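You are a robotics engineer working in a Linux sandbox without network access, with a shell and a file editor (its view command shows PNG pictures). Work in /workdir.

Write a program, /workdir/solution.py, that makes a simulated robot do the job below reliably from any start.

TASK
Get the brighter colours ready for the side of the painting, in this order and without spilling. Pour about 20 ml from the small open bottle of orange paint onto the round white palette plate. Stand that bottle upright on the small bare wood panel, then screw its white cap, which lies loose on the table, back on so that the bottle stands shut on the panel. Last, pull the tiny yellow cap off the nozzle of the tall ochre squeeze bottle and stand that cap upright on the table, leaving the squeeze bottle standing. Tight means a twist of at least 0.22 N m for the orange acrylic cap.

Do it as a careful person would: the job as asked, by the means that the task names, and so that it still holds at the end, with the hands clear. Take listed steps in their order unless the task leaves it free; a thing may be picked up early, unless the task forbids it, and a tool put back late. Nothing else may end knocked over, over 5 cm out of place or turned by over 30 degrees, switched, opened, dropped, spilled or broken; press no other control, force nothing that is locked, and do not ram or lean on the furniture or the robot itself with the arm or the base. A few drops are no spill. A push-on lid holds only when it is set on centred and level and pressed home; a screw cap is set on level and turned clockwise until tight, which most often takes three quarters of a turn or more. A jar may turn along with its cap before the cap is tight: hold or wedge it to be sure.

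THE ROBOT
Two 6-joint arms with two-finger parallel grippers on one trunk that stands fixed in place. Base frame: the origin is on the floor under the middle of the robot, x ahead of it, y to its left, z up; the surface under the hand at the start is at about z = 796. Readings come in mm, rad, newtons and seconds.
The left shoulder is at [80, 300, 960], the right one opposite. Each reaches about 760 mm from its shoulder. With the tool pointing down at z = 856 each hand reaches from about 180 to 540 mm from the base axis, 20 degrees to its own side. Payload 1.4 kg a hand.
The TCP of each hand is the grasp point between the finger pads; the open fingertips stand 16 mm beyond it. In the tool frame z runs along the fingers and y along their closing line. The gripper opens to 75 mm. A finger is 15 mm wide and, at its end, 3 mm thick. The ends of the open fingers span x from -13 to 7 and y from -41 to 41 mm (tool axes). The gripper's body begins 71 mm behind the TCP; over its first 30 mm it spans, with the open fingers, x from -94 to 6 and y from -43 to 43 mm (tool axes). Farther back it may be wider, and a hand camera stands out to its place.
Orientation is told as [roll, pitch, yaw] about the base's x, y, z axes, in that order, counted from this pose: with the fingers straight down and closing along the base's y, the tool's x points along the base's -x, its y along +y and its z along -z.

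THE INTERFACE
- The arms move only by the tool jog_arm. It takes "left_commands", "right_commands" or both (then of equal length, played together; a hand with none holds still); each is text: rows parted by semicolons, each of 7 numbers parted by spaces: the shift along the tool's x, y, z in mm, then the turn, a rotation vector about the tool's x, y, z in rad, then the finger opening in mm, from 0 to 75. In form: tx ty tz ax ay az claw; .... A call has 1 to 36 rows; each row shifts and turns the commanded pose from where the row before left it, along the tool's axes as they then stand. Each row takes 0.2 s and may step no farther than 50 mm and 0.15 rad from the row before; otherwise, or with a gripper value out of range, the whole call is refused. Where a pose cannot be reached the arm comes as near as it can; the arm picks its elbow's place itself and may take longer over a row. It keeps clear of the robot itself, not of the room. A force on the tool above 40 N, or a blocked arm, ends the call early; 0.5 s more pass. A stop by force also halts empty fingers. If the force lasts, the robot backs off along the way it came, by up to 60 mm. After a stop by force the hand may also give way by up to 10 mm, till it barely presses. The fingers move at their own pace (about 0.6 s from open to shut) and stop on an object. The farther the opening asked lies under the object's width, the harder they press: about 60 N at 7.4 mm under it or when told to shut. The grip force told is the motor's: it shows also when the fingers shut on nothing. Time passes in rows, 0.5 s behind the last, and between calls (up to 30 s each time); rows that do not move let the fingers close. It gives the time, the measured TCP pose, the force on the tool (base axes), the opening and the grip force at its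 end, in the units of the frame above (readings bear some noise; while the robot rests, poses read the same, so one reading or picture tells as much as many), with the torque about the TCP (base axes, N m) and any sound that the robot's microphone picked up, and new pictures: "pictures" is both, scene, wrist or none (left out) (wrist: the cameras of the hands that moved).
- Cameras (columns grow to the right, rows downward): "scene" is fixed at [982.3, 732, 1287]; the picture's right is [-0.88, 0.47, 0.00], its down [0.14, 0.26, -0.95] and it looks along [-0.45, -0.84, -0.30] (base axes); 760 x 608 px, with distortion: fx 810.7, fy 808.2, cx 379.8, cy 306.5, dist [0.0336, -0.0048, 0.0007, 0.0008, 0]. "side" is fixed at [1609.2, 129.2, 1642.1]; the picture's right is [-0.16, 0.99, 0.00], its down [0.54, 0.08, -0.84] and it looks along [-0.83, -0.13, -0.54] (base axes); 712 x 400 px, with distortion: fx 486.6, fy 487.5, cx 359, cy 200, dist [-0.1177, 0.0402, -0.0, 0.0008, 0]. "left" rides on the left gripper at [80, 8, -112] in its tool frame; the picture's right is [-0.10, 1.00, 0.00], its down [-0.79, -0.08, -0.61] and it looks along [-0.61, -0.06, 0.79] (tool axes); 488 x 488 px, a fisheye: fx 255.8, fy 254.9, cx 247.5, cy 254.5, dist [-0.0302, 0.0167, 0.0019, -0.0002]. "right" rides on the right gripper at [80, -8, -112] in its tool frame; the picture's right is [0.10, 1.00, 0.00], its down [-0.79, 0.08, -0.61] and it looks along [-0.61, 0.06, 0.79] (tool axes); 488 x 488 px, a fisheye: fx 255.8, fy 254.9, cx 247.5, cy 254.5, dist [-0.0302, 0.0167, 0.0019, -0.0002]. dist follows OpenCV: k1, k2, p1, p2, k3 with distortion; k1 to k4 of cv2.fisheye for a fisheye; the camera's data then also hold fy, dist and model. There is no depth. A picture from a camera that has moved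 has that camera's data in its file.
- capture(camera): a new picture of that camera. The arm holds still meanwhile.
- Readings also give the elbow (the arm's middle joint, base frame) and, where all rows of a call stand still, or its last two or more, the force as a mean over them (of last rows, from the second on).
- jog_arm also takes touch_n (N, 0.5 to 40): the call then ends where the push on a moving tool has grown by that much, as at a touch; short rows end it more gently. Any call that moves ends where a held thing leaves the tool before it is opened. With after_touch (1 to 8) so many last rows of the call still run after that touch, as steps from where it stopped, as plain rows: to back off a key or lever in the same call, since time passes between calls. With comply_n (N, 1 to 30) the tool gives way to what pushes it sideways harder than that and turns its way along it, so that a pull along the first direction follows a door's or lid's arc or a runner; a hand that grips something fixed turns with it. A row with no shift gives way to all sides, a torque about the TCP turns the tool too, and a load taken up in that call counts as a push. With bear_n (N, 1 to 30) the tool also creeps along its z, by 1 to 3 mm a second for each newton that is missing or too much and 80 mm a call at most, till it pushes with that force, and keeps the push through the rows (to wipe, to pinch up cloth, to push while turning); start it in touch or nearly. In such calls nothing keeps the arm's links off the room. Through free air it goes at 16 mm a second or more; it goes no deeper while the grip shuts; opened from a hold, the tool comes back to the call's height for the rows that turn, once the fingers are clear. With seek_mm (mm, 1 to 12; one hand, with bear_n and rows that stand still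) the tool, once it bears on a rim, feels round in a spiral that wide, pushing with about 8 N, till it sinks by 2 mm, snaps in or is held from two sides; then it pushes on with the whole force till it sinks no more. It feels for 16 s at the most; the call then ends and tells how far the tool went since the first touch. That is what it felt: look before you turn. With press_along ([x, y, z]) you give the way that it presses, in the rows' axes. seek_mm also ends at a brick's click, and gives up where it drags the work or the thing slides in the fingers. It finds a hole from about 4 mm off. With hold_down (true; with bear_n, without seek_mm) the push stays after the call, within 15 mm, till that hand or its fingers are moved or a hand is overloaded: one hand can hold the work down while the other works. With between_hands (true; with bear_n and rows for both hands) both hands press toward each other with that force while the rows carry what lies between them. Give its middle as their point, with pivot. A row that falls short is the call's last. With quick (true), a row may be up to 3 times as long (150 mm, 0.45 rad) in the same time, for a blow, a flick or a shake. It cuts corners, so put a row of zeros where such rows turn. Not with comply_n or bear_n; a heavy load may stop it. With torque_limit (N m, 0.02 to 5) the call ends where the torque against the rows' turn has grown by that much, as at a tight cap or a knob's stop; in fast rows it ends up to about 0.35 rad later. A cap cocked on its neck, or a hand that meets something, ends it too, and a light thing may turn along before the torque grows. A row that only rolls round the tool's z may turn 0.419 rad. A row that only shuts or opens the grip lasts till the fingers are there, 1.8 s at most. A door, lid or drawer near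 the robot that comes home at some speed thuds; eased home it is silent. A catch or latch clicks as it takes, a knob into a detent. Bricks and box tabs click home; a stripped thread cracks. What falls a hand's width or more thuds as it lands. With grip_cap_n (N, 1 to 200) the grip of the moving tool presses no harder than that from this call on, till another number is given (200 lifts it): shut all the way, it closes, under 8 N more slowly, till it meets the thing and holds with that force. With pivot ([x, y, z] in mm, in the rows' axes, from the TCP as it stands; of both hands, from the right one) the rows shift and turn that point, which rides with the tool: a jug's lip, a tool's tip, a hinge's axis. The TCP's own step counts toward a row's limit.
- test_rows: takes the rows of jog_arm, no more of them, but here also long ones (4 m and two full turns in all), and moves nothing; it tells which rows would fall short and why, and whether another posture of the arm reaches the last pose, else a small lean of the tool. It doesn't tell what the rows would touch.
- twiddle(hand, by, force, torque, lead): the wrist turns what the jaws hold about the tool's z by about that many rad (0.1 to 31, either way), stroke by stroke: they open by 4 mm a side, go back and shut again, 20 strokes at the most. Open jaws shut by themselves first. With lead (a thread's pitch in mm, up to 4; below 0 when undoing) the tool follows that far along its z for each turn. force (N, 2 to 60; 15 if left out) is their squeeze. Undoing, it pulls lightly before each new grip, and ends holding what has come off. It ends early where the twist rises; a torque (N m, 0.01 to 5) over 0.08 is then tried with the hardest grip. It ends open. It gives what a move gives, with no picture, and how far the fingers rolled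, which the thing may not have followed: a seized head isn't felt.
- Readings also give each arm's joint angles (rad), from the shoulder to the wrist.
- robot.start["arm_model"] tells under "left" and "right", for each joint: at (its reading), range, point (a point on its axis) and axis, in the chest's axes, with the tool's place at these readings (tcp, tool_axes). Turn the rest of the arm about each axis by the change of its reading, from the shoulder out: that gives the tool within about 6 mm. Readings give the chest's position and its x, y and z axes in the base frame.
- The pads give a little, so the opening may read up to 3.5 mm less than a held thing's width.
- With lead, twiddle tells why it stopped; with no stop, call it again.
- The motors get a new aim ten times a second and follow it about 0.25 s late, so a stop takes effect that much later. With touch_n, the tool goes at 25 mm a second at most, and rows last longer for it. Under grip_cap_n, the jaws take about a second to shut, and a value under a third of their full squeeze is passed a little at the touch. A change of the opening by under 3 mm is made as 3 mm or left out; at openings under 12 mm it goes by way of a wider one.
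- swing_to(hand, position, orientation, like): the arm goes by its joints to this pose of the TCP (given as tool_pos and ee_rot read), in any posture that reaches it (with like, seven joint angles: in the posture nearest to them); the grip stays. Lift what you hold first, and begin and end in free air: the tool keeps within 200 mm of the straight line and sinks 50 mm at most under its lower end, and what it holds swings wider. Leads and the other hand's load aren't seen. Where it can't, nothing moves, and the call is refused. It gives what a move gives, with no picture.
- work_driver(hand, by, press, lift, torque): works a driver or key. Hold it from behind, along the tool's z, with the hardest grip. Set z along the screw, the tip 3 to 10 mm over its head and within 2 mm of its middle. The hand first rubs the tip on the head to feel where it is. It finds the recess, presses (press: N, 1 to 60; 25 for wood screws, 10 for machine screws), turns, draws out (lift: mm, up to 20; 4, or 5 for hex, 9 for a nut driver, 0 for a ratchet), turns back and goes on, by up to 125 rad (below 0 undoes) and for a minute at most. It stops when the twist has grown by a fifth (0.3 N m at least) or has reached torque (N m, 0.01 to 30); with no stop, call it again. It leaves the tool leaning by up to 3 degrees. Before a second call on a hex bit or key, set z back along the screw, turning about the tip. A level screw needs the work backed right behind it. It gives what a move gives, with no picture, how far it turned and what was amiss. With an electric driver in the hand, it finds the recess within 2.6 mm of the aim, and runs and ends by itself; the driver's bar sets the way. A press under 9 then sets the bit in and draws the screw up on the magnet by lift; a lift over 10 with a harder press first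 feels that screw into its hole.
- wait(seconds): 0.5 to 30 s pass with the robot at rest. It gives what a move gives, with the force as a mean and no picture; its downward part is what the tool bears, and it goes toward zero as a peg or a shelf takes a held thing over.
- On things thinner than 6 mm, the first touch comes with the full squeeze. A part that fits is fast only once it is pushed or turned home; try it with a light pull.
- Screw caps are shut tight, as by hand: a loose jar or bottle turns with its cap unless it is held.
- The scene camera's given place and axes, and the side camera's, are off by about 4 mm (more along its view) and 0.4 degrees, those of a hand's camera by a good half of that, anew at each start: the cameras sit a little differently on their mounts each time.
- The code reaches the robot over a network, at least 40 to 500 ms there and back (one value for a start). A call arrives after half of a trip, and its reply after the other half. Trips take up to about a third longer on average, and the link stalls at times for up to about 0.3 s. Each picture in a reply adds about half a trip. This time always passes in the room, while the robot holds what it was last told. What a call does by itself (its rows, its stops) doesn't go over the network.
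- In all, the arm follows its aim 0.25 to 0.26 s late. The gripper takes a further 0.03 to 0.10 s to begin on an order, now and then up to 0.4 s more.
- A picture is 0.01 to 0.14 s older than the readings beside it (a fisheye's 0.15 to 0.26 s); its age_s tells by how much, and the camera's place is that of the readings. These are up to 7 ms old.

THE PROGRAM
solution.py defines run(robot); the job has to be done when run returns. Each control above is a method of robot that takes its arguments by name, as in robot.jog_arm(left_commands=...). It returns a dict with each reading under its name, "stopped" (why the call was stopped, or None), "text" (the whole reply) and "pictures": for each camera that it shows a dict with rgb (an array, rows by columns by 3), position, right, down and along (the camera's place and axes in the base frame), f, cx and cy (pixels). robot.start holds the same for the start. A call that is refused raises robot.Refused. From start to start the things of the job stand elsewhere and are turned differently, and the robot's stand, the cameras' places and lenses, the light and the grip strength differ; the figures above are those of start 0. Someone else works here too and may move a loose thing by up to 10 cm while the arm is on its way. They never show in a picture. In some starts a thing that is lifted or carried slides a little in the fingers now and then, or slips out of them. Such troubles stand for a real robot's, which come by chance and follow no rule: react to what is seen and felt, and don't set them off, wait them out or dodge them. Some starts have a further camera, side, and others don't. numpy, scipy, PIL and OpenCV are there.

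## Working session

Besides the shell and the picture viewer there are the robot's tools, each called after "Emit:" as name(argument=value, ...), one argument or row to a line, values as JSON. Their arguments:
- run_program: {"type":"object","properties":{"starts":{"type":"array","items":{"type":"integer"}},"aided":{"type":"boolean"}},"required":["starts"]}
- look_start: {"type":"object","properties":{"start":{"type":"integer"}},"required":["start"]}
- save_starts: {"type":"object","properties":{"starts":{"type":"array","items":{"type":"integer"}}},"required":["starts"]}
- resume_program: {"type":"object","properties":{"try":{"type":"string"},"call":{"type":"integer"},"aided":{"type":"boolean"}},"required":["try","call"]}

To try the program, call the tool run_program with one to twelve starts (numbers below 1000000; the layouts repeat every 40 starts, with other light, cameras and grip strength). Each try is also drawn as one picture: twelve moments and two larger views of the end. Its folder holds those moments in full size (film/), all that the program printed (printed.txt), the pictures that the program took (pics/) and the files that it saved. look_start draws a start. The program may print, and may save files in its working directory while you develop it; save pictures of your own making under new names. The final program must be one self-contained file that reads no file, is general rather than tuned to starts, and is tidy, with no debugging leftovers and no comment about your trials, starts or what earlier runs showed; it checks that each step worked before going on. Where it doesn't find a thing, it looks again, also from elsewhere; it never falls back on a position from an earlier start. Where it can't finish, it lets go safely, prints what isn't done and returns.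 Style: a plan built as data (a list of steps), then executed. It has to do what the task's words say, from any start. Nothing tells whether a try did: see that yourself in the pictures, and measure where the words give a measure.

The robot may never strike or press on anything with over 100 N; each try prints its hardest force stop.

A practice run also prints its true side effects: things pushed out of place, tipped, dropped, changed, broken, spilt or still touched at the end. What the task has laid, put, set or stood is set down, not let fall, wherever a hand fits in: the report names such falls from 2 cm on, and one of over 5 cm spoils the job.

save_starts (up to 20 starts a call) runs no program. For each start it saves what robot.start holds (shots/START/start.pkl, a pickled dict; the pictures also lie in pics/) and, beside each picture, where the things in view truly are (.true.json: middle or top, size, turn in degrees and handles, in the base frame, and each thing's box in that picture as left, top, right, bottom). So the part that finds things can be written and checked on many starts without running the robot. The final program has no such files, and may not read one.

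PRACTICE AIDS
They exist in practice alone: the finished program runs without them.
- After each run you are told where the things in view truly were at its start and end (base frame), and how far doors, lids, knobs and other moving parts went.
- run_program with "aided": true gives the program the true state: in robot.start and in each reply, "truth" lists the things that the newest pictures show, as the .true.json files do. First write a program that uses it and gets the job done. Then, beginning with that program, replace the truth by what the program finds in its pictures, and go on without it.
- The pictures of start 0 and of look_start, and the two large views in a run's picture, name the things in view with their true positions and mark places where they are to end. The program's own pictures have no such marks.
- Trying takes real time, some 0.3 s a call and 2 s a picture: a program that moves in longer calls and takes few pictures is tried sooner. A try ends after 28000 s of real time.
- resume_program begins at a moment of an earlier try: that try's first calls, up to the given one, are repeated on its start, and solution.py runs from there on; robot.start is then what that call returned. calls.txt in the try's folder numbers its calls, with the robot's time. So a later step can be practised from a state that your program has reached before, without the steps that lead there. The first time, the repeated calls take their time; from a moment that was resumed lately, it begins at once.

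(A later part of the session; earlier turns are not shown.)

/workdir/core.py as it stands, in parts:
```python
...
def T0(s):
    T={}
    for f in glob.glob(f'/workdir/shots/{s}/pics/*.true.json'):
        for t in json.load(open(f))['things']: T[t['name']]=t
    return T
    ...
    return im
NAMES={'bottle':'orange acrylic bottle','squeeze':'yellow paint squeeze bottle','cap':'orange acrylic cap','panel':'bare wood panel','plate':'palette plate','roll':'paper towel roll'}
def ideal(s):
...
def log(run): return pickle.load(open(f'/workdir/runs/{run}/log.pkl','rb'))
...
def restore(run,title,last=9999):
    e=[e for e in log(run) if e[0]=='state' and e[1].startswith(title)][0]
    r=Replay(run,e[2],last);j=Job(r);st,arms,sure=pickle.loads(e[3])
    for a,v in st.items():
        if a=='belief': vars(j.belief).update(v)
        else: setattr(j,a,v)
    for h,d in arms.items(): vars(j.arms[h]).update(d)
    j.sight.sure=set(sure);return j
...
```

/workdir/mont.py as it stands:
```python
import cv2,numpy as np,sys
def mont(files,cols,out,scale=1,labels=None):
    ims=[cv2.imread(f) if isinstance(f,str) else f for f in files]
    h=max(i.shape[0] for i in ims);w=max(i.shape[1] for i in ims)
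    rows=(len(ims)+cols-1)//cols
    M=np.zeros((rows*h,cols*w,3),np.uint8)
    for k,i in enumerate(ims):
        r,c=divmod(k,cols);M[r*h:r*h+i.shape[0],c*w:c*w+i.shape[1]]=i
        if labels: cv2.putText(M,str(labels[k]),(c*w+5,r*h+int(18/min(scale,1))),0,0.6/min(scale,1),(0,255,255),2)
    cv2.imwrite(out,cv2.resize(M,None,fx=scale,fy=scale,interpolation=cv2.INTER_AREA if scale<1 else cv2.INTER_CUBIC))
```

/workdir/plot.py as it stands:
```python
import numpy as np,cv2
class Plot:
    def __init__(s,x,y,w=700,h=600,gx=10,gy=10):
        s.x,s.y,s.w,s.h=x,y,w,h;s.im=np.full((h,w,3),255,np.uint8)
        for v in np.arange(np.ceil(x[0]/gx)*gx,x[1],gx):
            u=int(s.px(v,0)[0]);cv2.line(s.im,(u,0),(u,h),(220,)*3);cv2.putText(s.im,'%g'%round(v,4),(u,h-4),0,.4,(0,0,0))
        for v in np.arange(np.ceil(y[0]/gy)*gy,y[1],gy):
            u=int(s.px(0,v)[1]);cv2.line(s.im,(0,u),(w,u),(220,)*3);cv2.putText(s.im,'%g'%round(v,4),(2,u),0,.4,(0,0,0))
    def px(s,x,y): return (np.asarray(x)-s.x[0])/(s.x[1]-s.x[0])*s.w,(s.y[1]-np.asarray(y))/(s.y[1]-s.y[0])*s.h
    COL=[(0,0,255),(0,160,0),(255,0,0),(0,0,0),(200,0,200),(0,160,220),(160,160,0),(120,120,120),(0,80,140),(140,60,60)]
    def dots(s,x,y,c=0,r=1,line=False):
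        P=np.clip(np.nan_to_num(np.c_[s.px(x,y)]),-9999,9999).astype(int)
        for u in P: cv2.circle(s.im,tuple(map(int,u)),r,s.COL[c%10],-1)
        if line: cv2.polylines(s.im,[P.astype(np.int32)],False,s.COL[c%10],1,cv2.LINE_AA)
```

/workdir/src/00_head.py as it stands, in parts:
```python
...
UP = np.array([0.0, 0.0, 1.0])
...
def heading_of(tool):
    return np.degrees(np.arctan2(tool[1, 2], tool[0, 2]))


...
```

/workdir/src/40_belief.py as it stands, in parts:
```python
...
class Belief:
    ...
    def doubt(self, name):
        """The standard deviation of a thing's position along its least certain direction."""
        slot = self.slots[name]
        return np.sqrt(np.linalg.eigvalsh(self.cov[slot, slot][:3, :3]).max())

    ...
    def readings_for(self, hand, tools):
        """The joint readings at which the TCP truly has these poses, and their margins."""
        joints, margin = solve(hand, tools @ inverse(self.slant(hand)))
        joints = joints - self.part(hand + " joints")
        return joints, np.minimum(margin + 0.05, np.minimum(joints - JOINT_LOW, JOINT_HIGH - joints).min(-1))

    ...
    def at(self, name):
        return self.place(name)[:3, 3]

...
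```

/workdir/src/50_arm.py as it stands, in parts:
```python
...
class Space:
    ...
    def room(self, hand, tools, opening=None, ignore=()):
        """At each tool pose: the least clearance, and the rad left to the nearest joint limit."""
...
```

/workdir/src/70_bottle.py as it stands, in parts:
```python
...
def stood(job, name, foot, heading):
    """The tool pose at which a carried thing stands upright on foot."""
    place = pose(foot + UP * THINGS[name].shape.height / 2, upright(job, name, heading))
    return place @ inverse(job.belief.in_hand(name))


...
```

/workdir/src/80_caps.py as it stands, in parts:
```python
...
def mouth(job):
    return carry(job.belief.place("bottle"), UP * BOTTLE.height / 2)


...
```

```bash
cd /workdir && cat t31.py; python3 - <<'E'
from core import *
for run in ['022_start110','022_start118','022_start142']:
    L=log(run);on=False;n=-1;print(run)
    for e in L:
        if e[0]=='state': on=e[1].startswith('set the')
        if e[0]=='call':
            n+=1
            if on:
                r=e[3];t={x['name']:x for x in r.get('truth',[]) or []}
                if 'orange acrylic cap' in t and 'orange acrylic bottle' in t:
                    c,b=t['orange acrylic cap'],t['orange acrylic bottle']
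                    print(n,e[1],np.array(c['centre'])-b['centre'],{k:v for k,v in c.items() if k in('tilt','yaw','size')},b['centre'])
                if 'seek_mm' in e[2]: print(n,'SEEK',r['text'][:420].replace('\n',' '))
E
```

```text
from core import *
import sys,os
def tru(r):
    return {t['name']:np.array(t['centre']) for t in r.get('truth',[]) if 'centre' in t}
for d in sorted(glob.glob('runs/019*')+glob.glob('runs/020*')):
    run=os.path.basename(d)
    try: j=restore(run,'set the white')
    except IndexError: continue
    oc=Job.check_hold;rows=[]
    og=Arm.go
    def go(s,*g,**k):
        if k.get('pace')==4:
            b=s.belief;C=j.robot.C;n=j.robot.n
            while C[n][0]!='capture':n-=1
            rows.append((n,b.at('cap')-b.at('bottle'),heading_of(s.tool),s.tool[:3,3],lean(b.place('cap')),lean(b.place('bottle')),b.in_hand('cap')[:3,3]))
        og(s,*g,**k)
    Arm.go=go
    L=[]
    ot=Sight.track
    def track(s,view,name,start=None):
        r=ot(s,view,name,start)
        if name=='bottle' and view.name=='right':
            b=s.belief;t=tru(j.robot.C[j.robot.n][2]);h=heading_of(b.tool('right'));R=rot(-UP*np.radians(h))
            if NAMES['cap'] in t and NAMES['bottle'] in t:
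                L.append('%s'%(R@((b.at('cap')-b.at('bottle'))-(t[NAMES['cap']]-t[NAMES['bottle']]))).round(1))
        return r
    Sight.track=track
    try: seat_cap(j)
    except BaseException as e: print(repr(e))
    Arm.go=og;Sight.track=ot
    print(run,*L[:5],*(('leans',np.round(rows[0][4:6],1),'inhand',rows[0][6].round(1),len(rows)) if rows else ()))
print(j.robot.C[j.robot.n][2]['truth'][0])
022_start110
89 capture [ -10. -146.  -44.] {'size': [30.0, 30.0, 16.0], 'yaw': -90.0, 'tilt': 1} [506.0, -213.0, 876.0]
90 jog_arm [ -2.  -1. 104.] {'size': [30.0, 30.0, 16.0], 'yaw': -10.0, 'tilt': 1} [506.0, -213.0, 876.0]
91 jog_arm [ -2.   0. 104.] {'size': [30.0, 30.0, 16.0], 'yaw': -10.0, 'tilt': 1} [506.0, -213.0, 876.0]
92 capture [ -2.   0. 104.] {'size': [30.0, 30.0, 16.0], 'yaw': -10.0, 'tilt': 1} [506.0, -213.0, 876.0]
93 jog_arm [ 0.  1. 85.] {'size': [30.0, 30.0, 16.0], 'yaw': -10.0, 'tilt': 1} [506.0, -213.0, 876.0]
94 capture [ 0.  1. 85.] {'size': [30.0, 30.0, 16.0], 'yaw': -10.0, 'tilt': 1} [506.0, -213.0, 876.0]
95 jog_arm [ 0.  2. 77.] {'size': [30.0, 30.0, 16.0], 'yaw': -11.0, 'tilt': 1} [506.0, -213.0, 876.0]
96 capture [ 0.  2. 77.] {'size': [30.0, 30.0, 16.0], 'yaw': -11.0, 'tilt': 1} [506.0, -213.0, 876.0]
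97 jog_arm [-1.  2. 76.] {'size': [30.0, 30.0, 16.0], 'yaw': -10.0, 'tilt': 0} [506.0, -213.0, 876.0]
98 jog_arm [ 1.  3. 79.] {'size': [30.0, 30.0, 16.0], 'yaw': -10.0, 'tilt': 1} [506.0, -213.0, 876.0]
99 jog_arm [-1.  3. 75.] {'size': [30.0, 30.0, 16.0], 'yaw': -10.0, 'tilt': 0} [506.0, -213.0, 876.0]
100 jog_arm [ 0.  4. 80.] {'size': [30.0, 30.0, 16.0], 'yaw': -10.0, 'tilt': 0} [506.0, -214.0, 876.0]
101 jog_arm [ 0.  3. 75.] {'size': [30.0, 30.0, 16.0], 'yaw': -10.0, 'tilt': 1} [506.0, -213.0, 875.0]
102 capture [ 0.  3. 75.] {'size': [30.0, 30.0, 16.0], 'yaw': -10.0, 'tilt': 1} [506.0, -213.0, 875.0]
103 jog_arm [-1.  3. 84.] {'size': [30.0, 30.0, 16.0], 'yaw': -10.0, 'tilt': 1} [506.0, -213.0, 875.0]
104 capture [-1.  3. 84.] {'size': [30.0, 30.0, 16.0], 'yaw': -10.0, 'tilt': 1} [506.0, -213.0, 875.0]
105 jog_arm [ 1.  3. 77.] {'size': [30.0, 30.0, 16.0], 'yaw': -10.0, 'tilt': 0} [506.0, -213.0, 875.0]
106 jog_arm [ 0.  3. 77.] {'size': [30.0, 30.0, 16.0], 'yaw': -10.0, 'tilt': 0} [506.0, -213.0, 875.0]
107 jog_arm [ 0.  3. 79.] {'size': [30.0, 30.0, 16.0], 'yaw': -10.0, 'tilt': 0} [506.0, -213.0, 875.0]
108 jog_arm [ 1.  2. 78.] {'size': [30.0, 30.0, 16.0], 'yaw': -10.0, 'tilt': 0} [506.0, -213.0, 875.0]
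109 jog_arm [ 1.  3. 75.] {'size': [30.0, 30.0, 16.0], 'yaw': -11.0, 'tilt': 1} [506.0, -213.0, 875.0]
110 jog_arm [ 1.  3. 76.] {'size': [30.0, 30.0, 16.0], 'yaw': -10.0, 'tilt': 7} [507.0, -213.0, 875.0]
110 SEEK time: 175.8 left_tool_pos: [500.9, -203.6, 898.5] left_ee_rot: [0.039, -1.321, -1.553] left_wrist_force: [-1.3, 1.0, 0.3] left_mean force: [-0.89, 1.17, 1.1] left_wrist_torque: [0.05, 0.04, -0.01] left_finger_gap: 47.2 left_grip_force: 45.1 left_joint angles: [0.686, 1.059, 0.0, 1.079, -0.206, 0.777, -0.272] left_elbow: [253.0, 141.0, 1089.0] right_tool_pos: [505.7, -210.2, 963.7] right_ee_rot: [-0.2, -0.778, 1.443] 
111 jog_arm [ 2.  4. 78.] {'size': [30.0, 30.0, 16.0], 'yaw': -10.0, 'tilt': 8} [507.0, -213.0, 875.0]
112 capture [ 2.  4. 78.] {'size': [30.0, 30.0, 16.0], 'yaw': -10.0, 'tilt': 8} [507.0, -213.0, 875.0]
113 jog_arm [-4.  0. 76.] {'size': [30.0, 30.0, 16.0], 'yaw': -10.0, 'tilt': 2} [507.0, -213.0, 875.0]
114 capture [-4.  0. 76.] {'size': [30.0, 30.0, 16.0], 'yaw': -10.0, 'tilt': 2} [507.0, -213.0, 875.0]
115 jog_arm [ 1.  0. 78.] {'size': [30.0, 30.0, 16.0], 'yaw': -10.0, 'tilt': 1} [507.0, -213.0, 875.0]
116 jog_arm [ 1.  2. 78.] {'size': [30.0, 30.0, 16.0], 'yaw': -10.0, 'tilt': 1} [507.0, -213.0, 875.0]
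117 jog_arm [ 1.  2. 78.] {'size': [30.0, 30.0, 16.0], 'yaw': -10.0, 'tilt': 1} [507.0, -213.0, 875.0]
118 jog_arm [ 0.  2. 75.] {'size': [30.0, 30.0, 16.0], 'yaw': -10.0, 'tilt': 1} [507.0, -213.0, 875.0]
119 jog_arm [-1.  1. 76.] {'size': [30.0, 30.0, 16.0], 'yaw': -9.0, 'tilt': 6} [508.0, -212.0, 875.0]
119 SEEK time: 201.9 left_tool_pos: [502.4, -203.1, 899.1] left_ee_rot: [0.04, -1.321, -1.55] left_wrist_force: [0.5, 0.9, -0.3] left_mean force: [0.07, 0.2, 0.07] left_wrist_torque: [0.0, 0.09, -0.01] left_finger_gap: 47.2 left_grip_force: 45.1 left_joint angles: [0.684, 1.058, 0.0, 1.079, -0.206, 0.78, -0.271] left_elbow: [254.0, 142.0, 1088.9] right_tool_pos: [505.4, -211.2, 963.0] right_ee_rot: [-0.194, -0.773, 1.456] rig
120 jog_arm [ 1.  3. 77.] {'size': [30.0, 30.0, 16.0], 'yaw': -9.0, 'tilt': 7} [508.0, -212.0, 875.0]
121 capture [ 1.  3. 77.] {'size': [30.0, 30.0, 16.0], 'yaw': -9.0, 'tilt': 7} [508.0, -212.0, 875.0]
122 jog_arm [-3. -2. 77.] {'size': [30.0, 30.0, 16.0], 'yaw': -10.0, 'tilt': 2} [508.0, -212.0, 875.0]
123 capture [-3. -2. 77.] {'size': [30.0, 30.0, 16.0], 'yaw': -10.0, 'tilt': 2} [508.0, -212.0, 875.0]
124 jog_arm [ 1.  2. 79.] {'size': [30.0, 30.0, 16.0], 'yaw': -9.0, 'tilt': 1} [508.0, -212.0, 875.0]
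125 jog_arm [ 1.  3. 76.] {'size': [30.0, 30.0, 16.0], 'yaw': -9.0, 'tilt': 1} [508.0, -212.0, 875.0]
126 jog_arm [ 1.  3. 76.] {'size': [30.0, 30.0, 16.0], 'yaw': -9.0, 'tilt': 1} [508.0, -212.0, 875.0]
127 jog_arm [ 1.  3. 80.] {'size': [30.0, 30.0, 16.0], 'yaw': -10.0, 'tilt': 0} [508.0, -212.0, 875.0]
128 jog_arm [ 0.  3. 75.] {'size': [30.0, 30.0, 16.0], 'yaw': -10.0, 'tilt': 0} [508.0, -212.0, 875.0]
129 jog_arm [-1.  3. 76.] {'size': [30.0, 30.0, 16.0], 'yaw': -10.0, 'tilt': 6} [509.0, -212.0, 875.0]
129 SEEK time: 229.1 left_tool_pos: [503.5, -202.4, 899.0] left_ee_rot: [0.042, -1.321, -1.548] left_wrist_force: [1.0, 0.4, 0.2] left_mean force: [0.15, 0.22, 0.03] left_wrist_torque: [-0.08, 0.07, -0.09] left_finger_gap: 47.2 left_grip_force: 44.2 left_joint angles: [0.682, 1.058, 0.0, 1.079, -0.206, 0.782, -0.271] left_elbow: [254.0, 142.0, 1088.9] right_tool_pos: [506.7, -209.2, 963.2] right_ee_rot: [-0.187, -0.782, 1.44]
130 jog_arm [ 0.  3. 77.] {'size': [30.0, 30.0, 16.0], 'yaw': -10.0, 'tilt': 6} [509.0, -211.0, 875.0]
131 capture [ 0.  2. 77.] {'size': [30.0, 30.0, 16.0], 'yaw': -10.0, 'tilt': 6} [509.0, -211.0, 875.0]
132 jog_arm [-2. -1. 77.] {'size': [30.0, 30.0, 16.0], 'yaw': -9.0, 'tilt': 1} [509.0, -211.0, 876.0]
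133 capture [-2. -1. 77.] {'size': [30.0, 30.0, 16.0], 'yaw': -9.0, 'tilt': 1} [509.0, -211.0, 876.0]
134 jog_arm [ 2.  0. 76.] {'size': [30.0, 30.0, 16.0], 'yaw': -9.0, 'tilt': 1} [509.0, -211.0, 876.0]
135 jog_arm [ 3.  0. 76.] {'size': [30.0, 30.0, 16.0], 'yaw': -9.0, 'tilt': 1} [509.0, -211.0, 876.0]
136 jog_arm [-2.  1. 76.] {'size': [30.0, 30.0, 16.0], 'yaw': -9.0, 'tilt': 1} [509.0, -211.0, 876.0]
137 jog_arm [ 0.  1. 80.] {'size': [30.0, 30.0, 16.0], 'yaw': -9.0, 'tilt': 1} [509.0, -211.0, 876.0]
138 jog_arm [ 0.  1. 75.] {'size': [30.0, 30.0, 16.0], 'yaw': -9.0, 'tilt': 1} [510.0, -211.0, 875.0]
139 jog_arm [ 0.  0. 65.] {'size': [30.0, 30.0, 16.0], 'yaw': -9.0, 'tilt': 0} [509.0, -211.0, 876.0]
139 SEEK time: 245.6 left_tool_pos: [504.1, -201.3, 899.2] left_ee_rot: [0.047, -1.321, -1.555] left_wrist_force: [0.3, -0.6, -0.3] left_mean force: [0.25, 0.24, 0.0] left_wrist_torque: [0.15, 0.0, -0.04] left_finger_gap: 47.2 left_grip_force: 44.6 left_joint angles: [0.681, 1.058, 0.0, 1.079, -0.206, 0.778, -0.274] left_elbow: [254.0, 142.9, 1089.1] right_tool_pos: [508.7, -211.2, 954.7] right_ee_rot: [-0.11, -0.747, 1.391] 
140 capture [ 0.  0. 65.] {'size': [30.0, 30.0, 16.0], 'yaw': -9.0, 'tilt': 0} [509.0, -211.0, 876.0]
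022_start118
104 capture [ -13. -161.  -40.] {'size': [30.0, 30.0, 16.0], 'yaw': -90.0, 'tilt': 1} [511.0, -199.0, 875.0]
105 jog_arm [ -1.   0. 106.] {'size': [30.0, 30.0, 16.0], 'yaw': -21.0, 'tilt': 1} [511.0, -200.0, 875.0]
106 jog_arm [  0.   0. 105.] {'size': [30.0, 30.0, 16.0], 'yaw': -20.0, 'tilt': 1} [511.0, -200.0, 875.0]
107 capture [  0.   0. 105.] {'size': [30.0, 30.0, 16.0], 'yaw': -20.0, 'tilt': 1} [511.0, -200.0, 875.0]
108 jog_arm [ 0.  1. 89.] {'size': [30.0, 30.0, 16.0], 'yaw': -20.0, 'tilt': 1} [511.0, -200.0, 875.0]
109 capture [ 0.  1. 89.] {'size': [30.0, 30.0, 16.0], 'yaw': -20.0, 'tilt': 1} [511.0, -200.0, 875.0]
110 jog_arm [ 0.  2. 83.] {'size': [30.0, 30.0, 16.0], 'yaw': -20.0, 'tilt': 1} [511.0, -200.0, 875.0]
111 capture [ 0.  2. 83.] {'size': [30.0, 30.0, 16.0], 'yaw': -20.0, 'tilt': 1} [511.0, -200.0, 875.0]
112 jog_arm [ 1.  2. 77.] {'size': [30.0, 30.0, 16.0], 'yaw': -21.0, 'tilt': 1} [511.0, -200.0, 875.0]
113 jog_arm [ 1.  3. 76.] {'size': [30.0, 30.0, 16.0], 'yaw': -21.0, 'tilt': 1} [511.0, -200.0, 875.0]
114 jog_arm [ 0.  2. 78.] {'size': [30.0, 30.0, 16.0], 'yaw': -20.0, 'tilt': 1} [511.0, -200.0, 875.0]
115 jog_arm [ 3.  3. 75.] {'size': [30.0, 30.0, 16.0], 'yaw': -20.0, 'tilt': 1} [511.0, -200.0, 875.0]
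116 capture [ 3.  3. 75.] {'size': [30.0, 30.0, 16.0], 'yaw': -20.0, 'tilt': 1} [511.0, -200.0, 875.0]
117 jog_arm [ 1.  1. 80.] {'size': [30.0, 30.0, 16.0], 'yaw': -20.0, 'tilt': 1} [511.0, -200.0, 876.0]
118 capture [ 1.  1. 80.] {'size': [30.0, 30.0, 16.0], 'yaw': -20.0, 'tilt': 1} [511.0, -200.0, 876.0]
119 jog_arm [ 0.  1. 74.] {'size': [30.0, 30.0, 16.0], 'yaw': -21.0, 'tilt': 1} [511.0, -200.0, 876.0]
120 jog_arm [ 1.  2. 77.] {'size': [30.0, 30.0, 16.0], 'yaw': -21.0, 'tilt': 0} [511.0, -200.0, 876.0]
121 jog_arm [ 2.  2. 81.] {'size': [30.0, 30.0, 16.0], 'yaw': -21.0, 'tilt': 0} [511.0, -200.0, 876.0]
122 jog_arm [ 1.  2. 80.] {'size': [30.0, 30.0, 16.0], 'yaw': -21.0, 'tilt': 0} [511.0, -200.0, 876.0]
123 jog_arm [ 2.  2. 75.] {'size': [30.0, 30.0, 16.0], 'yaw': -21.0, 'tilt': 1} [511.0, -199.0, 875.0]
124 jog_arm [ 2.  2. 76.] {'size': [30.0, 30.0, 16.0], 'yaw': -20.0, 'tilt': 7} [512.0, -199.0, 875.0]
124 SEEK time: 194.8 left_tool_pos: [505.7, -191.8, 896.8] left_ee_rot: [-0.035, -1.326, -1.468] left_wrist_force: [0.3, 0.4, 0.7] left_mean force: [-1.02, 1.13, 1.06] left_wrist_torque: [-0.13, 0.02, -0.03] left_finger_gap: 46.4 left_grip_force: 40.0 left_joint angles: [0.663, 1.042, 0.0, 1.126, -0.239, 0.763, -0.255] left_elbow: [255.1, 146.9, 1093.0] right_tool_pos: [513.6, -198.5, 958.7] right_ee_rot: [-0.133, -0.8, 1.313
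125 jog_arm [ 4.  3. 78.] {'size': [30.0, 30.0, 16.0], 'yaw': -20.0, 'tilt': 8} [512.0, -199.0, 875.0]
126 capture [ 4.  3. 78.] {'size': [30.0, 30.0, 16.0], 'yaw': -21.0, 'tilt': 8} [512.0, -199.0, 875.0]
127 jog_arm [-4. -1. 79.] {'size': [30.0, 30.0, 16.0], 'yaw': -21.0, 'tilt': 2} [512.0, -199.0, 875.0]
128 capture [-4. -1. 79.] {'size': [30.0, 30.0, 16.0], 'yaw': -21.0, 'tilt': 2} [512.0, -199.0, 875.0]
129 jog_arm [-2.  2. 77.] {'size': [30.0, 30.0, 16.0], 'yaw': -20.0, 'tilt': 1} [512.0, -199.0, 875.0]
130 jog_arm [ 1.  2. 79.] {'size': [30.0, 30.0, 16.0], 'yaw': -20.0, 'tilt': 1} [512.0, -199.0, 875.0]
131 jog_arm [ 3.  3. 75.] {'size': [30.0, 30.0, 16.0], 'yaw': -21.0, 'tilt': 1} [512.0, -199.0, 875.0]
132 jog_arm [ 2.  3. 76.] {'size': [30.0, 30.0, 16.0], 'yaw': -20.0, 'tilt': 7} [513.0, -199.0, 875.0]
132 SEEK time: 219.4 left_tool_pos: [507.1, -191.1, 896.9] left_ee_rot: [-0.028, -1.327, -1.472] left_wrist_force: [-0.2, -0.4, 0.6] left_mean force: [0.16, 0.21, 0.22] left_wrist_torque: [-0.03, 0.0, 0.09] left_finger_gap: 46.4 left_grip_force: 40.0 left_joint angles: [0.663, 1.042, 0.0, 1.124, -0.239, 0.766, -0.255] left_elbow: [255.1, 146.9, 1093.0] right_tool_pos: [514.7, -196.7, 958.7] right_ee_rot: [-0.134, -0.794, 1.32
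133 jog_arm [ 4.  4. 78.] {'size': [30.0, 30.0, 16.0], 'yaw': -20.0, 'tilt': 7} [513.0, -199.0, 875.0]
134 capture [ 4.  4. 77.] {'size': [30.0, 30.0, 16.0], 'yaw': -20.0, 'tilt': 7} [513.0, -199.0, 875.0]
135 jog_arm [-3. -1. 78.] {'size': [30.0, 30.0, 16.0], 'yaw': -21.0, 'tilt': 2} [513.0, -199.0, 875.0]
136 capture [-3. -1. 78.] {'size': [30.0, 30.0, 16.0], 'yaw': -21.0, 'tilt': 2} [513.0, -199.0, 875.0]
137 jog_arm [ 0.  2. 79.] {'size': [30.0, 30.0, 16.0], 'yaw': -20.0, 'tilt': 2} [513.0, -199.0, 875.0]
138 jog_arm [ 0.  3. 79.] {'size': [30.0, 30.0, 16.0], 'yaw': -20.0, 'tilt': 2} [513.0, -199.0, 875.0]
139 jog_arm [ 0.  4. 77.] {'size': [30.0, 30.0, 16.0], 'yaw': -21.0, 'tilt': 1} [513.0, -199.0, 875.0]
140 jog_arm [-1.  3. 77.] {'size': [30.0, 30.0, 16.0], 'yaw': -20.0, 'tilt': 1} [513.0, -199.0, 875.0]
141 jog_arm [ 1.  4. 75.] {'size': [30.0, 30.0, 16.0], 'yaw': -20.0, 'tilt': 1} [513.0, -199.0, 875.0]
142 jog_arm [ 1.  3. 76.] {'size': [30.0, 30.0, 16.0], 'yaw': -20.0, 'tilt': 6} [514.0, -198.0, 875.0]
142 SEEK time: 247.1 left_tool_pos: [508.3, -190.4, 897.0] left_ee_rot: [-0.023, -1.326, -1.471] left_wrist_force: [1.3, -1.0, 0.4] left_mean force: [0.15, 0.07, 0.04] left_wrist_torque: [-0.07, 0.04, -0.02] left_finger_gap: 46.4 left_grip_force: 39.4 left_joint angles: [0.661, 1.042, 0.0, 1.124, -0.239, 0.771, -0.255] left_elbow: [256.1, 148.1, 1093.0] right_tool_pos: [514.3, -195.6, 958.4] right_ee_rot: [-0.136, -0.794, 1.3
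143 jog_arm [ 2.  4. 77.] {'size': [30.0, 30.0, 16.0], 'yaw': -20.0, 'tilt': 7} [514.0, -198.0, 875.0]
144 capture [ 2.  4. 77.] {'size': [30.0, 30.0, 16.0], 'yaw': -20.0, 'tilt': 7} [514.0, -198.0, 875.0]
145 jog_arm [-4. -1. 79.] {'size': [30.0, 30.0, 16.0], 'yaw': -20.0, 'tilt': 2} [514.0, -198.0, 875.0]
146 capture [-4. -1. 79.] {'size': [30.0, 30.0, 16.0], 'yaw': -20.0, 'tilt': 2} [514.0, -198.0, 875.0]
147 jog_arm [ 1.  2. 78.] {'size': [30.0, 30.0, 16.0], 'yaw': -20.0, 'tilt': 2} [514.0, -198.0, 875.0]
148 jog_arm [ 1.  2. 78.] {'size': [30.0, 30.0, 16.0], 'yaw': -20.0, 'tilt': 1} [514.0, -198.0, 875.0]
149 jog_arm [ 0.  2. 77.] {'size': [30.0, 30.0, 16.0], 'yaw': -20.0, 'tilt': 1} [514.0, -198.0, 875.0]
150 jog_arm [ 1.  2. 79.] {'size': [30.0, 30.0, 16.0], 'yaw': -20.0, 'tilt': 1} [514.0, -198.0, 875.0]
151 jog_arm [ 2.  3. 75.] {'size': [30.0, 30.0, 16.0], 'yaw': -20.0, 'tilt': 0} [514.0, -198.0, 875.0]
152 jog_arm [ 1.  3. 76.] {'size': [30.0, 30.0, 16.0], 'yaw': -20.0, 'tilt': 6} [515.0, -198.0, 875.0]
152 SEEK time: 274.7 left_tool_pos: [509.4, -189.9, 897.1] left_ee_rot: [-0.021, -1.325, -1.468] left_wrist_force: [-1.1, 0.8, -0.3] left_mean force: [0.06, 0.08, 0.07] left_wrist_torque: [-0.07, 0.05, -0.03] left_finger_gap: 46.4 left_grip_force: 38.9 left_joint angles: [0.66, 1.042, 0.0, 1.124, -0.239, 0.773, -0.255] left_elbow: [256.1, 148.1, 1093.0] right_tool_pos: [516.2, -196.7, 958.6] right_ee_rot: [-0.128, -0.813, 1.3
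153 jog_arm [ 4.  4. 78.] {'size': [30.0, 30.0, 16.0], 'yaw': -20.0, 'tilt': 7} [515.0, -198.0, 875.0]
154 capture [ 4.  3. 77.] {'size': [30.0, 30.0, 16.0], 'yaw': -20.0, 'tilt': 7} [515.0, -198.0, 875.0]
155 jog_arm [-3. -1. 78.] {'size': [30.0, 30.0, 16.0], 'yaw': -21.0, 'tilt': 2} [515.0, -198.0, 875.0]
156 capture [-3. -1. 78.] {'size': [30.0, 30.0, 16.0], 'yaw': -21.0, 'tilt': 2} [515.0, -198.0, 875.0]
157 jog_arm [-1.  1. 79.] {'size': [30.0, 30.0, 16.0], 'yaw': -20.0, 'tilt': 2} [515.0, -198.0, 875.0]
158 jog_arm [ 0.  2. 77.] {'size': [30.0, 30.0, 16.0], 'yaw': -20.0, 'tilt': 1} [515.0, -198.0, 875.0]
159 jog_arm [ 0.  2. 78.] {'size': [30.0, 30.0, 16.0], 'yaw': -20.0, 'tilt': 1} [515.0, -198.0, 875.0]
160 jog_arm [ 0.  2. 78.] {'size': [30.0, 30.0, 16.0], 'yaw': -20.0, 'tilt': 1} [515.0, -198.0, 875.0]
161 jog_arm [ 1.  3. 75.] {'size': [30.0, 30.0, 16.0], 'yaw': -20.0, 'tilt': 1} [515.0, -198.0, 875.0]
162 jog_arm [ 2.  3. 76.] {'size': [30.0, 30.0, 16.0], 'yaw': -19.0, 'tilt': 6} [516.0, -197.0, 875.0]
162 SEEK time: 302.5 left_tool_pos: [510.5, -189.1, 896.8] left_ee_rot: [-0.032, -1.325, -1.452] left_wrist_force: [0.1, -0.6, 0.3] left_mean force: [0.16, 0.18, 0.13] left_wrist_torque: [0.08, 0.02, 0.04] left_finger_gap: 46.4 left_grip_force: 38.7 left_joint angles: [0.66, 1.042, 0.0, 1.124, -0.239, 0.777, -0.251] left_elbow: [256.1, 148.1, 1093.0] right_tool_pos: [517.7, -195.2, 958.6] right_ee_rot: [-0.141, -0.806, 1.338]
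163 jog_arm [ 4.  4. 77.] {'size': [30.0, 30.0, 16.0], 'yaw': -19.0, 'tilt': 7} [516.0, -197.0, 876.0]
164 capture [ 4.  4. 77.] {'size': [30.0, 30.0, 16.0], 'yaw': -19.0, 'tilt': 7} [516.0, -197.0, 876.0]
165 jog_arm [ -3.  -2. 102.] {'size': [30.0, 30.0, 16.0], 'yaw': -21.0, 'tilt': 2} [516.0, -197.0, 876.0]
166 capture [ -3.  -2. 102.] {'size': [30.0, 30.0, 16.0], 'yaw': -21.0, 'tilt': 2} [516.0, -197.0, 876.0]
167 jog_arm [ -4.  -2. 102.] {'size': [30.0, 30.0, 16.0], 'yaw': -21.0, 'tilt': 2} [516.0, -197.0, 876.0]
168 jog_arm [ -4.  -1. 102.] {'size': [30.0, 30.0, 16.0], 'yaw': -21.0, 'tilt': 2} [516.0, -197.0, 876.0]
169 capture [ -4.  -1. 102.] {'size': [30.0, 30.0, 16.0], 'yaw': -21.0, 'tilt': 2} [516.0, -197.0, 876.0]
170 jog_arm [-3.  0. 87.] {'size': [30.0, 30.0, 16.0], 'yaw': -21.0, 'tilt': 2} [516.0, -197.0, 876.0]
171 capture [-3.  0. 87.] {'size': [30.0, 30.0, 16.0], 'yaw': -21.0, 'tilt': 2} [516.0, -197.0, 876.0]
172 jog_arm [-2.  0. 80.] {'size': [30.0, 30.0, 16.0], 'yaw': -21.0, 'tilt': 2} [516.0, -197.0, 876.0]
173 capture [-2.  0. 80.] {'size': [30.0, 30.0, 16.0], 'yaw': -21.0, 'tilt': 2} [516.0, -197.0, 876.0]
174 jog_arm [ 0.  1. 75.] {'size': [30.0, 30.0, 16.0], 'yaw': -21.0, 'tilt': 2} [516.0, -197.0, 876.0]
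175 jog_arm [ 0.  1. 76.] {'size': [30.0, 30.0, 16.0], 'yaw': -21.0, 'tilt': 2} [516.0, -197.0, 876.0]
176 jog_arm [ 2.  2. 77.] {'size': [30.0, 30.0, 16.0], 'yaw': -21.0, 'tilt': 1} [516.0, -197.0, 876.0]
177 jog_arm [-1.  2. 78.] {'size': [30.0, 30.0, 16.0], 'yaw': -21.0, 'tilt': 2} [516.0, -197.0, 876.0]
178 jog_arm [ 1.  2. 75.] {'size': [30.0, 30.0, 16.0], 'yaw': -21.0, 'tilt': 1} [517.0, -197.0, 875.0]
179 capture [ 1.  3. 75.] {'size': [30.0, 30.0, 16.0], 'yaw': -21.0, 'tilt': 1} [517.0, -197.0, 875.0]
180 jog_arm [-1.  2. 83.] {'size': [30.0, 30.0, 16.0], 'yaw': -20.0, 'tilt': 1} [517.0, -197.0, 876.0]
181 capture [-1.  2. 83.] {'size': [30.0, 30.0, 16.0], 'yaw': -20.0, 'tilt': 1} [517.0, -197.0, 876.0]
182 jog_arm [ 1.  2. 76.] {'size': [30.0, 30.0, 16.0], 'yaw': -20.0, 'tilt': 1} [517.0, -197.0, 876.0]
183 jog_arm [ 1.  2. 76.] {'size': [30.0, 30.0, 16.0], 'yaw': -20.0, 'tilt': 1} [517.0, -197.0, 876.0]
184 jog_arm [-1.  2. 76.] {'size': [30.0, 30.0, 16.0], 'yaw': -20.0, 'tilt': 1} [517.0, -197.0, 876.0]
185 jog_arm [-1.  2. 76.] {'size': [30.0, 30.0, 16.0], 'yaw': -20.0, 'tilt': 1} [517.0, -197.0, 876.0]
186 jog_arm [ 1.  3. 75.] {'size': [30.0, 30.0, 16.0], 'yaw': -20.0, 'tilt': 0} [517.0, -197.0, 875.0]
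187 jog_arm [ 1.  3. 76.] {'size': [30.0, 30.0, 16.0], 'yaw': -19.0, 'tilt': 6} [518.0, -196.0, 875.0]
187 SEEK time: 345.8 left_tool_pos: [511.8, -188.3, 897.0] left_ee_rot: [-0.033, -1.323, -1.445] left_wrist_force: [0.1, -0.4, 0.3] left_mean force: [0.14, 0.08, 0.07] left_wrist_torque: [0.06, -0.02, 0.05] left_finger_gap: 46.4 left_grip_force: 38.7 left_joint angles: [0.658, 1.04, 0.0, 1.124, -0.239, 0.78, -0.25] left_elbow: [256.2, 148.9, 1092.9] right_tool_pos: [519.5, -196.1, 958.4] right_ee_rot: [-0.133, -0.825, 1.342] 
188 jog_arm [ 2.  4. 76.] {'size': [30.0, 30.0, 16.0], 'yaw': -19.0, 'tilt': 6} [518.0, -196.0, 876.0]
189 capture [ 2.  4. 76.] {'size': [30.0, 30.0, 16.0], 'yaw': -19.0, 'tilt': 6} [518.0, -196.0, 876.0]
190 jog_arm [-3. -2. 78.] {'size': [30.0, 30.0, 16.0], 'yaw': -21.0, 'tilt': 2} [518.0, -196.0, 876.0]
191 capture [-3. -2. 78.] {'size': [30.0, 30.0, 16.0], 'yaw': -21.0, 'tilt': 2} [518.0, -196.0, 876.0]
192 jog_arm [-1. -1. 78.] {'size': [30.0, 30.0, 16.0], 'yaw': -21.0, 'tilt': 2} [518.0, -196.0, 876.0]
193 jog_arm [ 1.  1. 79.] {'size': [30.0, 30.0, 16.0], 'yaw': -20.0, 'tilt': 1} [518.0, -196.0, 876.0]
194 jog_arm [ 0.  1. 79.] {'size': [30.0, 30.0, 16.0], 'yaw': -20.0, 'tilt': 1} [518.0, -196.0, 876.0]
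195 jog_arm [ 0.  0. 65.] {'size': [30.0, 30.0, 16.0], 'yaw': -20.0, 'tilt': 0} [518.0, -196.0, 876.0]
196 capture [ 0.  0. 65.] {'size': [30.0, 30.0, 16.0], 'yaw': -20.0, 'tilt': 0} [518.0, -196.0, 876.0]
022_start142
84 capture [  -7. -135.  -41.] {'size': [30.0, 30.0, 16.0], 'yaw': -90.0, 'tilt': 1} [503.0, -224.0, 876.0]
85 jog_arm [  2.  -4. 104.] {'size': [30.0, 30.0, 16.0], 'yaw': -6.0, 'tilt': 1} [503.0, -224.0, 876.0]
86 jog_arm [  3.  -4. 105.] {'size': [30.0, 30.0, 16.0], 'yaw': -6.0, 'tilt': 1} [503.0, -224.0, 876.0]
87 capture [  3.  -4. 105.] {'size': [30.0, 30.0, 16.0], 'yaw': -6.0, 'tilt': 1} [503.0, -224.0, 876.0]
88 jog_arm [ 0. -2. 87.] {'size': [30.0, 30.0, 16.0], 'yaw': -6.0, 'tilt': 1} [503.0, -224.0, 876.0]
89 capture [ 0. -2. 87.] {'size': [30.0, 30.0, 16.0], 'yaw': -6.0, 'tilt': 1} [503.0, -224.0, 876.0]
90 jog_arm [ 0. -1. 79.] {'size': [30.0, 30.0, 16.0], 'yaw': -6.0, 'tilt': 0} [503.0, -224.0, 876.0]
91 capture [ 0. -1. 79.] {'size': [30.0, 30.0, 16.0], 'yaw': -6.0, 'tilt': 0} [503.0, -224.0, 876.0]
92 jog_arm [ 2. -1. 78.] {'size': [30.0, 30.0, 16.0], 'yaw': -6.0, 'tilt': 0} [503.0, -224.0, 876.0]
93 jog_arm [ 2.  0. 74.] {'size': [30.0, 30.0, 16.0], 'yaw': -6.0, 'tilt': 1} [503.0, -224.0, 876.0]
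94 capture [ 2.  0. 74.] {'size': [30.0, 30.0, 16.0], 'yaw': -6.0, 'tilt': 1} [503.0, -224.0, 876.0]
95 jog_arm [ 0. -1. 82.] {'size': [30.0, 30.0, 16.0], 'yaw': -6.0, 'tilt': 1} [503.0, -224.0, 876.0]
96 capture [ 0. -1. 82.] {'size': [30.0, 30.0, 16.0], 'yaw': -6.0, 'tilt': 1} [503.0, -224.0, 876.0]
97 jog_arm [ 1. -1. 80.] {'size': [30.0, 30.0, 16.0], 'yaw': -7.0, 'tilt': 1} [503.0, -224.0, 876.0]
98 jog_arm [ 1.  0. 77.] {'size': [30.0, 30.0, 16.0], 'yaw': -7.0, 'tilt': 1} [503.0, -224.0, 876.0]
99 jog_arm [ 0.  0. 77.] {'size': [30.0, 30.0, 16.0], 'yaw': -6.0, 'tilt': 1} [503.0, -224.0, 876.0]
100 jog_arm [ 1.  0. 75.] {'size': [30.0, 30.0, 16.0], 'yaw': -7.0, 'tilt': 2} [503.0, -224.0, 875.0]
101 jog_arm [ 1.  0. 76.] {'size': [30.0, 30.0, 16.0], 'yaw': -7.0, 'tilt': 6} [504.0, -224.0, 875.0]
101 SEEK time: 183.6 left_tool_pos: [505.6, -210.2, 880.4] left_ee_rot: [-0.15, -1.269, -1.283] left_wrist_force: [-1.8, 1.7, 1.8] left_mean force: [-1.77, 1.9, 0.65] left_wrist_torque: [-0.17, 0.04, 0.02] left_finger_gap: 46.1 left_grip_force: 43.8 left_joint angles: [0.705, 1.101, 0.0, 1.031, -0.169, 0.876, -0.213] left_elbow: [253.9, 134.1, 1079.1] right_tool_pos: [506.3, -223.1, 959.3] right_ee_rot: [-0.122, -0.775, 1.323
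102 jog_arm [ 2.  2. 77.] {'size': [30.0, 30.0, 16.0], 'yaw': -6.0, 'tilt': 7} [504.0, -224.0, 876.0]
103 capture [ 2.  1. 77.] {'size': [30.0, 30.0, 16.0], 'yaw': -6.0, 'tilt': 7} [504.0, -224.0, 876.0]
104 jog_arm [-2. -2. 77.] {'size': [30.0, 30.0, 16.0], 'yaw': -7.0, 'tilt': 1} [504.0, -224.0, 876.0]
105 capture [-2. -2. 77.] {'size': [30.0, 30.0, 16.0], 'yaw': -7.0, 'tilt': 1} [504.0, -224.0, 876.0]
106 jog_arm [-1. -1. 77.] {'size': [30.0, 30.0, 16.0], 'yaw': -7.0, 'tilt': 1} [504.0, -224.0, 876.0]
107 jog_arm [ 1.  0. 77.] {'size': [30.0, 30.0, 16.0], 'yaw': -7.0, 'tilt': 0} [504.0, -224.0, 876.0]
108 jog_arm [ 1.  0. 77.] {'size': [30.0, 30.0, 16.0], 'yaw': -7.0, 'tilt': 0} [504.0, -224.0, 876.0]
109 jog_arm [ 1.  1. 76.] {'size': [30.0, 30.0, 16.0], 'yaw': -7.0, 'tilt': 0} [504.0, -224.0, 876.0]
110 jog_arm [ 0.  0. 65.] {'size': [30.0, 30.0, 16.0], 'yaw': -7.0, 'tilt': 0} [504.0, -224.0, 875.0]
111 capture [ 0.  0. 65.] {'size': [30.0, 30.0, 16.0], 'yaw': -7.0, 'tilt': 0} [504.0, -224.0, 875.0]
```

```bash
cd /workdir && cat t33.py; cat > t34.py <<'E'
from core import *
j=restore('022_start104','set the white');b=j.belief
for n in b.base: print(n,b.at(n).round(),round(b.doubt(n),1))
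print('left heading',heading_of(j.left.tool),'right',heading_of(j.right.tool))
hs=range(120,-61,-10)
for h in hs:
    w=np.array([stood(j,'cap',mouth(j)+k*UP,h) for k in(30,-9)])
    r,m=j.space.room('right',w,ignore=('table','bottle','left'))
    r2,_=j.space.room('right',w,ignore=('table','bottle','left','squeeze'))
    print(h,r.round(),r2.round(),m.round(2),np.degrees(b.readings_for('right',w)[0][1]).round())
E
python3 t34.py; grep -A12 '^== stand the bottle' runs/022_start105/trace.txt | head -12 | cut -c1-200; ls runs/022_start105 runs/022_start105/film | head -30
```

```text
from core import *
import multiprocessing as mp
def one(s):
    j=ideal(s);b=j.belief
    # bottle in the right hand
    T=side_way(foot_of(j,'bottle'),30)[2];setarm(j,'right',T,47);b.put('bottle',b.place('bottle'),spread(1,1),'right')
    off,h=choose_stand(j);foot=b.at('panel')*[1,1,0]+off+PANEL_Z*UP
    b.put('bottle',pose(foot+UP*66.5),spread(2,1))
    for p,hh,d in LOOKOUTS:
        t=pose(p,aim(hh,d));r,m=j.space.room('right',t)
        if r>35 and m>.1: setarm(j,'right',t,75);break
    H=range(-100,101,5);W=[side_way(foot,x,'left') for x in H];k=j.best(j.left,W,.25*np.array(H),'x',opening=OPEN,ignore=("table","bottle"))
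    setarm(j,'left',W[k][2],47);lr,lm=j.space.room('left',np.array(W[k]),OPEN,("table","bottle"))
    dip,f,l=choose_stroke(j)
    ways=np.array([pinched('cap',mouth(j)-9*UP,x,dip) for x in range(f,l-1,-5)]);r,m=j.space.room('right',ways,42,("table","bottle","cap","left"));q=b.readings_for('right',ways)[0]
    T=pinched('cap',foot_of(j,'cap'),0,50);setarm(j,'right',T,29);b.put('cap',b.place('cap'),spread(1,1),'right')
    hs=free_headings(j);W=np.array([[stood(j,'cap',mouth(j)+z*UP,x) for z in(30,-9)] for x in hs]);k2=np.argmax(j.merits(j.right,W,enough=20,ignore=("table","bottle","left"))+.15*np.array(hs));r2,m2=j.space.room('right',W[k2],ignore=("table","bottle","left"))
    return '%2d spot %s off %d left %d (room %d m %.2f) | dip %d %d..%d room %d m %.2f elbow %.2f | seat %d room %d m %.2f'%(s,foot[:2].round(),np.linalg.norm(off),H[k],lr.min(),lm.min(),dip,f,l,r.min(),m.min(),q[:,2].min(),hs[k2],r2.min(),m2.min())
with mp.Pool(2) as p:
    for x in p.imap(one,(0,5,9,13,24,36,38,22)): print(x)
bottle [ 553. -195.  876.] 2.1
squeeze [ 483. -354.  904.] 1.8
plate [ 595. -497.  826.] 2.0
panel [ 549. -216.  804.] 1.8
pail [ 392. -546.  856.] 3.8
roll [ 407. -377.  940.] 20.0
cap [ 435. -196.  836.] 1.3
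left heading -80.32037331110206 right 10.501534672678096
120 [5. 1.] [5. 1.] [-1.25 -1.05] [   4.   68.   14.  118.   36. -126.]
110 [4. 0.] [4. 0.] [-1.   -0.79] [   3.   67.   14.  112.   39. -115.]
100 [5. 0.] [5. 0.] [-0.72 -0.51] [   3.   66.   14.  105.   41. -103.]
90 [7. 1.] [7. 1.] [-0.42 -0.21] [  3.  65.  14.  98.  41. -90.]
80 [11. 11.] [11. 28.] [-0.21  0.21] [  3.  50.  42.  76.  40. -76.]
70 [ 5. -7.] [7. 7.] [0.28 0.47] [  3.  42.  58.  61.  37. -63.]
60 [-8. -8.] [-8. -8.] [0.5  0.67] [  4.  36.  68.  50.  33. -51.]
50 [-13. -13.] [-13. -13.] [0.66 0.82] [  5.  31.  76.  41.  28. -40.]
40 [-5. -5.] [-5. -5.] [0.78 0.94] [  7.  28.  81.  34.  22. -29.]
30 [11. 11.] [11. 11.] [0.86 1.02] [  8.  26.  85.  30.  15. -20.]
20 [33. 33.] [33. 33.] [0.91 1.06] [ 10.  25.  87.  27.   8. -10.]
10 [58. 58.] [58. 58.] [0.92 1.07] [12. 24. 87. 26.  0. -1.]
0 [80. 80.] [80. 80.] [0.9  1.05] [13. 25. 86. 28. -8.  8.]
-10 [86. 86.] [86. 86.] [0.85 1.  ] [ 15.  26.  84.  31. -15.  17.]
-20 [92. 92.] [92. 92.] [0.76 0.92] [ 17.  29.  80.  35. -22.  27.]
-30 [85. 86.] [85. 86.] [0.63 0.79] [ 18.  32.  74.  43. -28.  38.]
-40 [71. 74.] [71. 74.] [0.46 0.63] [ 19.  37.  66.  52. -33.  49.]
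-50 [78. 69.] [78. 69.] [0.22 0.42] [ 20.  43.  55.  64. -36.  61.]
-60 [76. 88.] [76. 88.] [-0.22  0.14] [ 20.  52.  37.  80. -39.  74.]
== stand the bottle on the panel call 53
   fuse #54 right room share 0.16 n 44 [ 0.   0.   0.  -0.4 -1.4 -1.9] 
   notice #54 right panel no []
   fuse #55 scene panel share 0.98 n 48 [-0.6  0.5 -0.1 -0.1  0.1 -0.3] 
   fuse #56 scene squeeze share 0.88 n 122 [-5.  -3.  -2.4 -1.1  1.9  0.3] 
FAILED no clear way for the right arm
-- err bottle [-8, 8, 4] squeeze [-4, 3, 3] plate [-3, 4, 8] panel [-4, 3, 2] pail [-4, 4, 1] roll [2, -1, 2] cap [-3, 2, 0] | 8s l[-0. -0. -0. -0. -0. -0.] r[-0.5 -0.3  0.5  0.3  2.5  1.6]
== take the orange bottle call 56
-- err bottle [-8, 8, 4] squeeze [-4, 3, 3] plate [-3, 4, 8] panel [-4, 3, 2] pail [-4, 4, 1] roll [2, -1, 2] cap [-3, 2, 0] | 0s l[-0. -0. -0. -0. -0. -0.] r[-0.5 -0.3  0.5  0.3  2.5  1.6]
== pour 20 ml on the plate call 56
-- err bottle [-8, 8, 4] squeeze [-4, 3, 3] plate [-3, 4, 8] panel [-4, 3, 2] pail [-4, 4, 1] roll [2, -1, 2] cap [-3, 2, 0] | 0s l[-0. -0. -0. -0. -0. -0.] r[-0.5 -0.3  0.5  0.3  2.5  1.6]
== stand the bottle on the panel call 56
runs/022_start105:
calls.txt
film
film.png
log.pkl
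pics
printed.txt
solution.py
trace.txt

runs/022_start105/film:
00_0s.png
01_13s.png
02_26s.png
03_39s.png
04_58s.png
05_76s.png
06_93s.png
07_95s.png
08_96s.png
09_99s.png
10_101s.png
11_102s.png
```

```bash
cd /workdir && awk '/^== find/,/^== take the or/' runs/022_start104/trace.txt | grep -E 'roll|err|^ #' | cut -c1-200; grep -E 'ROLL|PAIL' -A3 src/30_shapes.py | head -30; python3 -c "
from core import *
for s in (24,25,0,5): print(s,{k:(v['centre'],v.get('size')) for k,v in T0(s).items() if 'roll' in k or 'holder' in k or 'pail' in k})
print(T0(24).keys())"
```

```text
   put roll [ 373.3 -393.5  939.5] {}
   notice #0 scene roll no [(np.float64(0.3), [373.0, -394.0]), (np.float64(0.25), [371.0, -397.0]), (np.float64(0.18), [406.0, -337.0]), (np.float64(0.16), [303.0, -498.0])]
   put roll [ 363.2 -396.9  939.5] {}
   notice #0 side roll no [(np.float64(0.35), [356.0, -396.0]), (np.float64(0.24), [295.0, -409.0]), (np.float64(0.15), [637.0, -165.0])]
   put roll [ 363.2 -396.9  939.5] {}
   notice #0 right roll no [(np.float64(0.03), [594.0, -558.0]), (np.float64(0.01), [597.0, -561.0])]
 #1 r t 9.6 tcp [ 365.7 -219.3  975.9] cmd-q [ 0.  -0.8 -0.1 -0.1 -0.1  0.1] gap 75.0 F [-0.8, -0.9, -1.5] M [0.04, -0.02, 0.04]   off [ 1.  -0.7  1.6  0.1 -0.7 -0. ]
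 #3 r t 12.5 tcp [ 418.7 -129.7 1060.4] cmd-q [ 0.2  0.8 -0.7 -0.2 -0.8  0.4] gap 75.0 F [-3.1, -3.8, -3.4] M [0.01, 0.02, 0.0]   off [ 1.3 -0.3 -0.4 -0.4 -0.2 -0.3]
   put roll [ 406.8 -377.5  939.5] {}
   notice #4 right roll no [(np.float64(0.32), [499.0, -659.0]), (np.float64(0.19), [426.0, -392.0]), (np.float64(0.08), [382.0, -396.0])]
 #6 r t 17.0 tcp [ 380.9  -99.7 1081.4] cmd-q [-0.1  0.5 -0.2  0.2  0.5 -0.2] gap 75.0 F [-2.5, -1.3, -3.2] M [0.05, -0.06, -0.08]   off [-0.9 -0.3 -1.4  0.2 -0.1 -0. ]
   put roll [ 406.8 -377.5  939.5] {}
   notice #7 right roll no [(np.float64(0.0), [549.0, -314.0])]
 #9 r t 20.9 tcp [ 520.  -181.3 1100. ] cmd-q [-0.2  1.2 -1.7  1.  -0.2  0.2] gap 75.0 F [-5.0, -2.4, -3.2] M [0.04, -0.05, 0.06]   off [ 0.   1.3 -0.  -0.3  0.4 -0.1]
   put roll [ 406.8 -377.5  939.5] {}
   notice #10 right roll no []
-- err bottle [2, 4, 4] squeeze [-1, 1, 1] plate [1, 3, 10] panel [4, 3, -1] pail [-5, 4, 0] roll [20, 14, 0] cap [-1, 3, 0] | 41s l[ 0.1  0.4  0.1  0.9  0.7 -4.2] r[ 0.3  0.   0.2  1.  -0.9  2.4]
ROLL = Turned("white", [(0, 40), (279, 40)], 9)
PAIL = Turned("blue", [(0, 72), (112, 88)], 9, plain=[(105, 112)])
PANEL = Board("wood", 127, 152, 9)


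24 {'paper towel roll': ([387.0, -391.0, 939.0], [85.0, 80.0, 279.0]), "roll's loose sheet": ([352.0, -389.0, 940.0], None), 'water pail': ([402.0, -550.0, 856.0], [168.0, 172.0, 112.0]), "pail's wire loop": ([407.0, -645.0, 898.0], None)}
25 {'paper towel roll': ([641.0, -363.0, 939.0], [85.0, 80.0, 279.0]), "roll's loose sheet": ([639.0, -398.0, 940.0], None)}
0 {'paper towel roll': ([641.0, -363.0, 939.0], [85.0, 80.0, 279.0]), "roll's loose sheet": ([639.0, -398.0, 940.0], None)}
5 {'paper towel roll': ([691.0, -413.0, 939.0], [85.0, 80.0, 279.0]), "roll's loose sheet": ([689.0, -448.0, 940.0], None)}
dict_keys(['orange acrylic bottle', 'palette plate', 'bare wood panel', 'yellow paint squeeze bottle', 'orange acrylic cap', 'paper towel roll', "roll's loose sheet", 'nozzle cap', 'black flat brush', 'wide wash brush', 'water pail', "pail's wire loop"])
```

View /workdir/runs/022_start104/film/08_147s.png

```text
The path /workdir/runs/022_start104/film/08_147s.png does not exist. Please provide a valid path.
```

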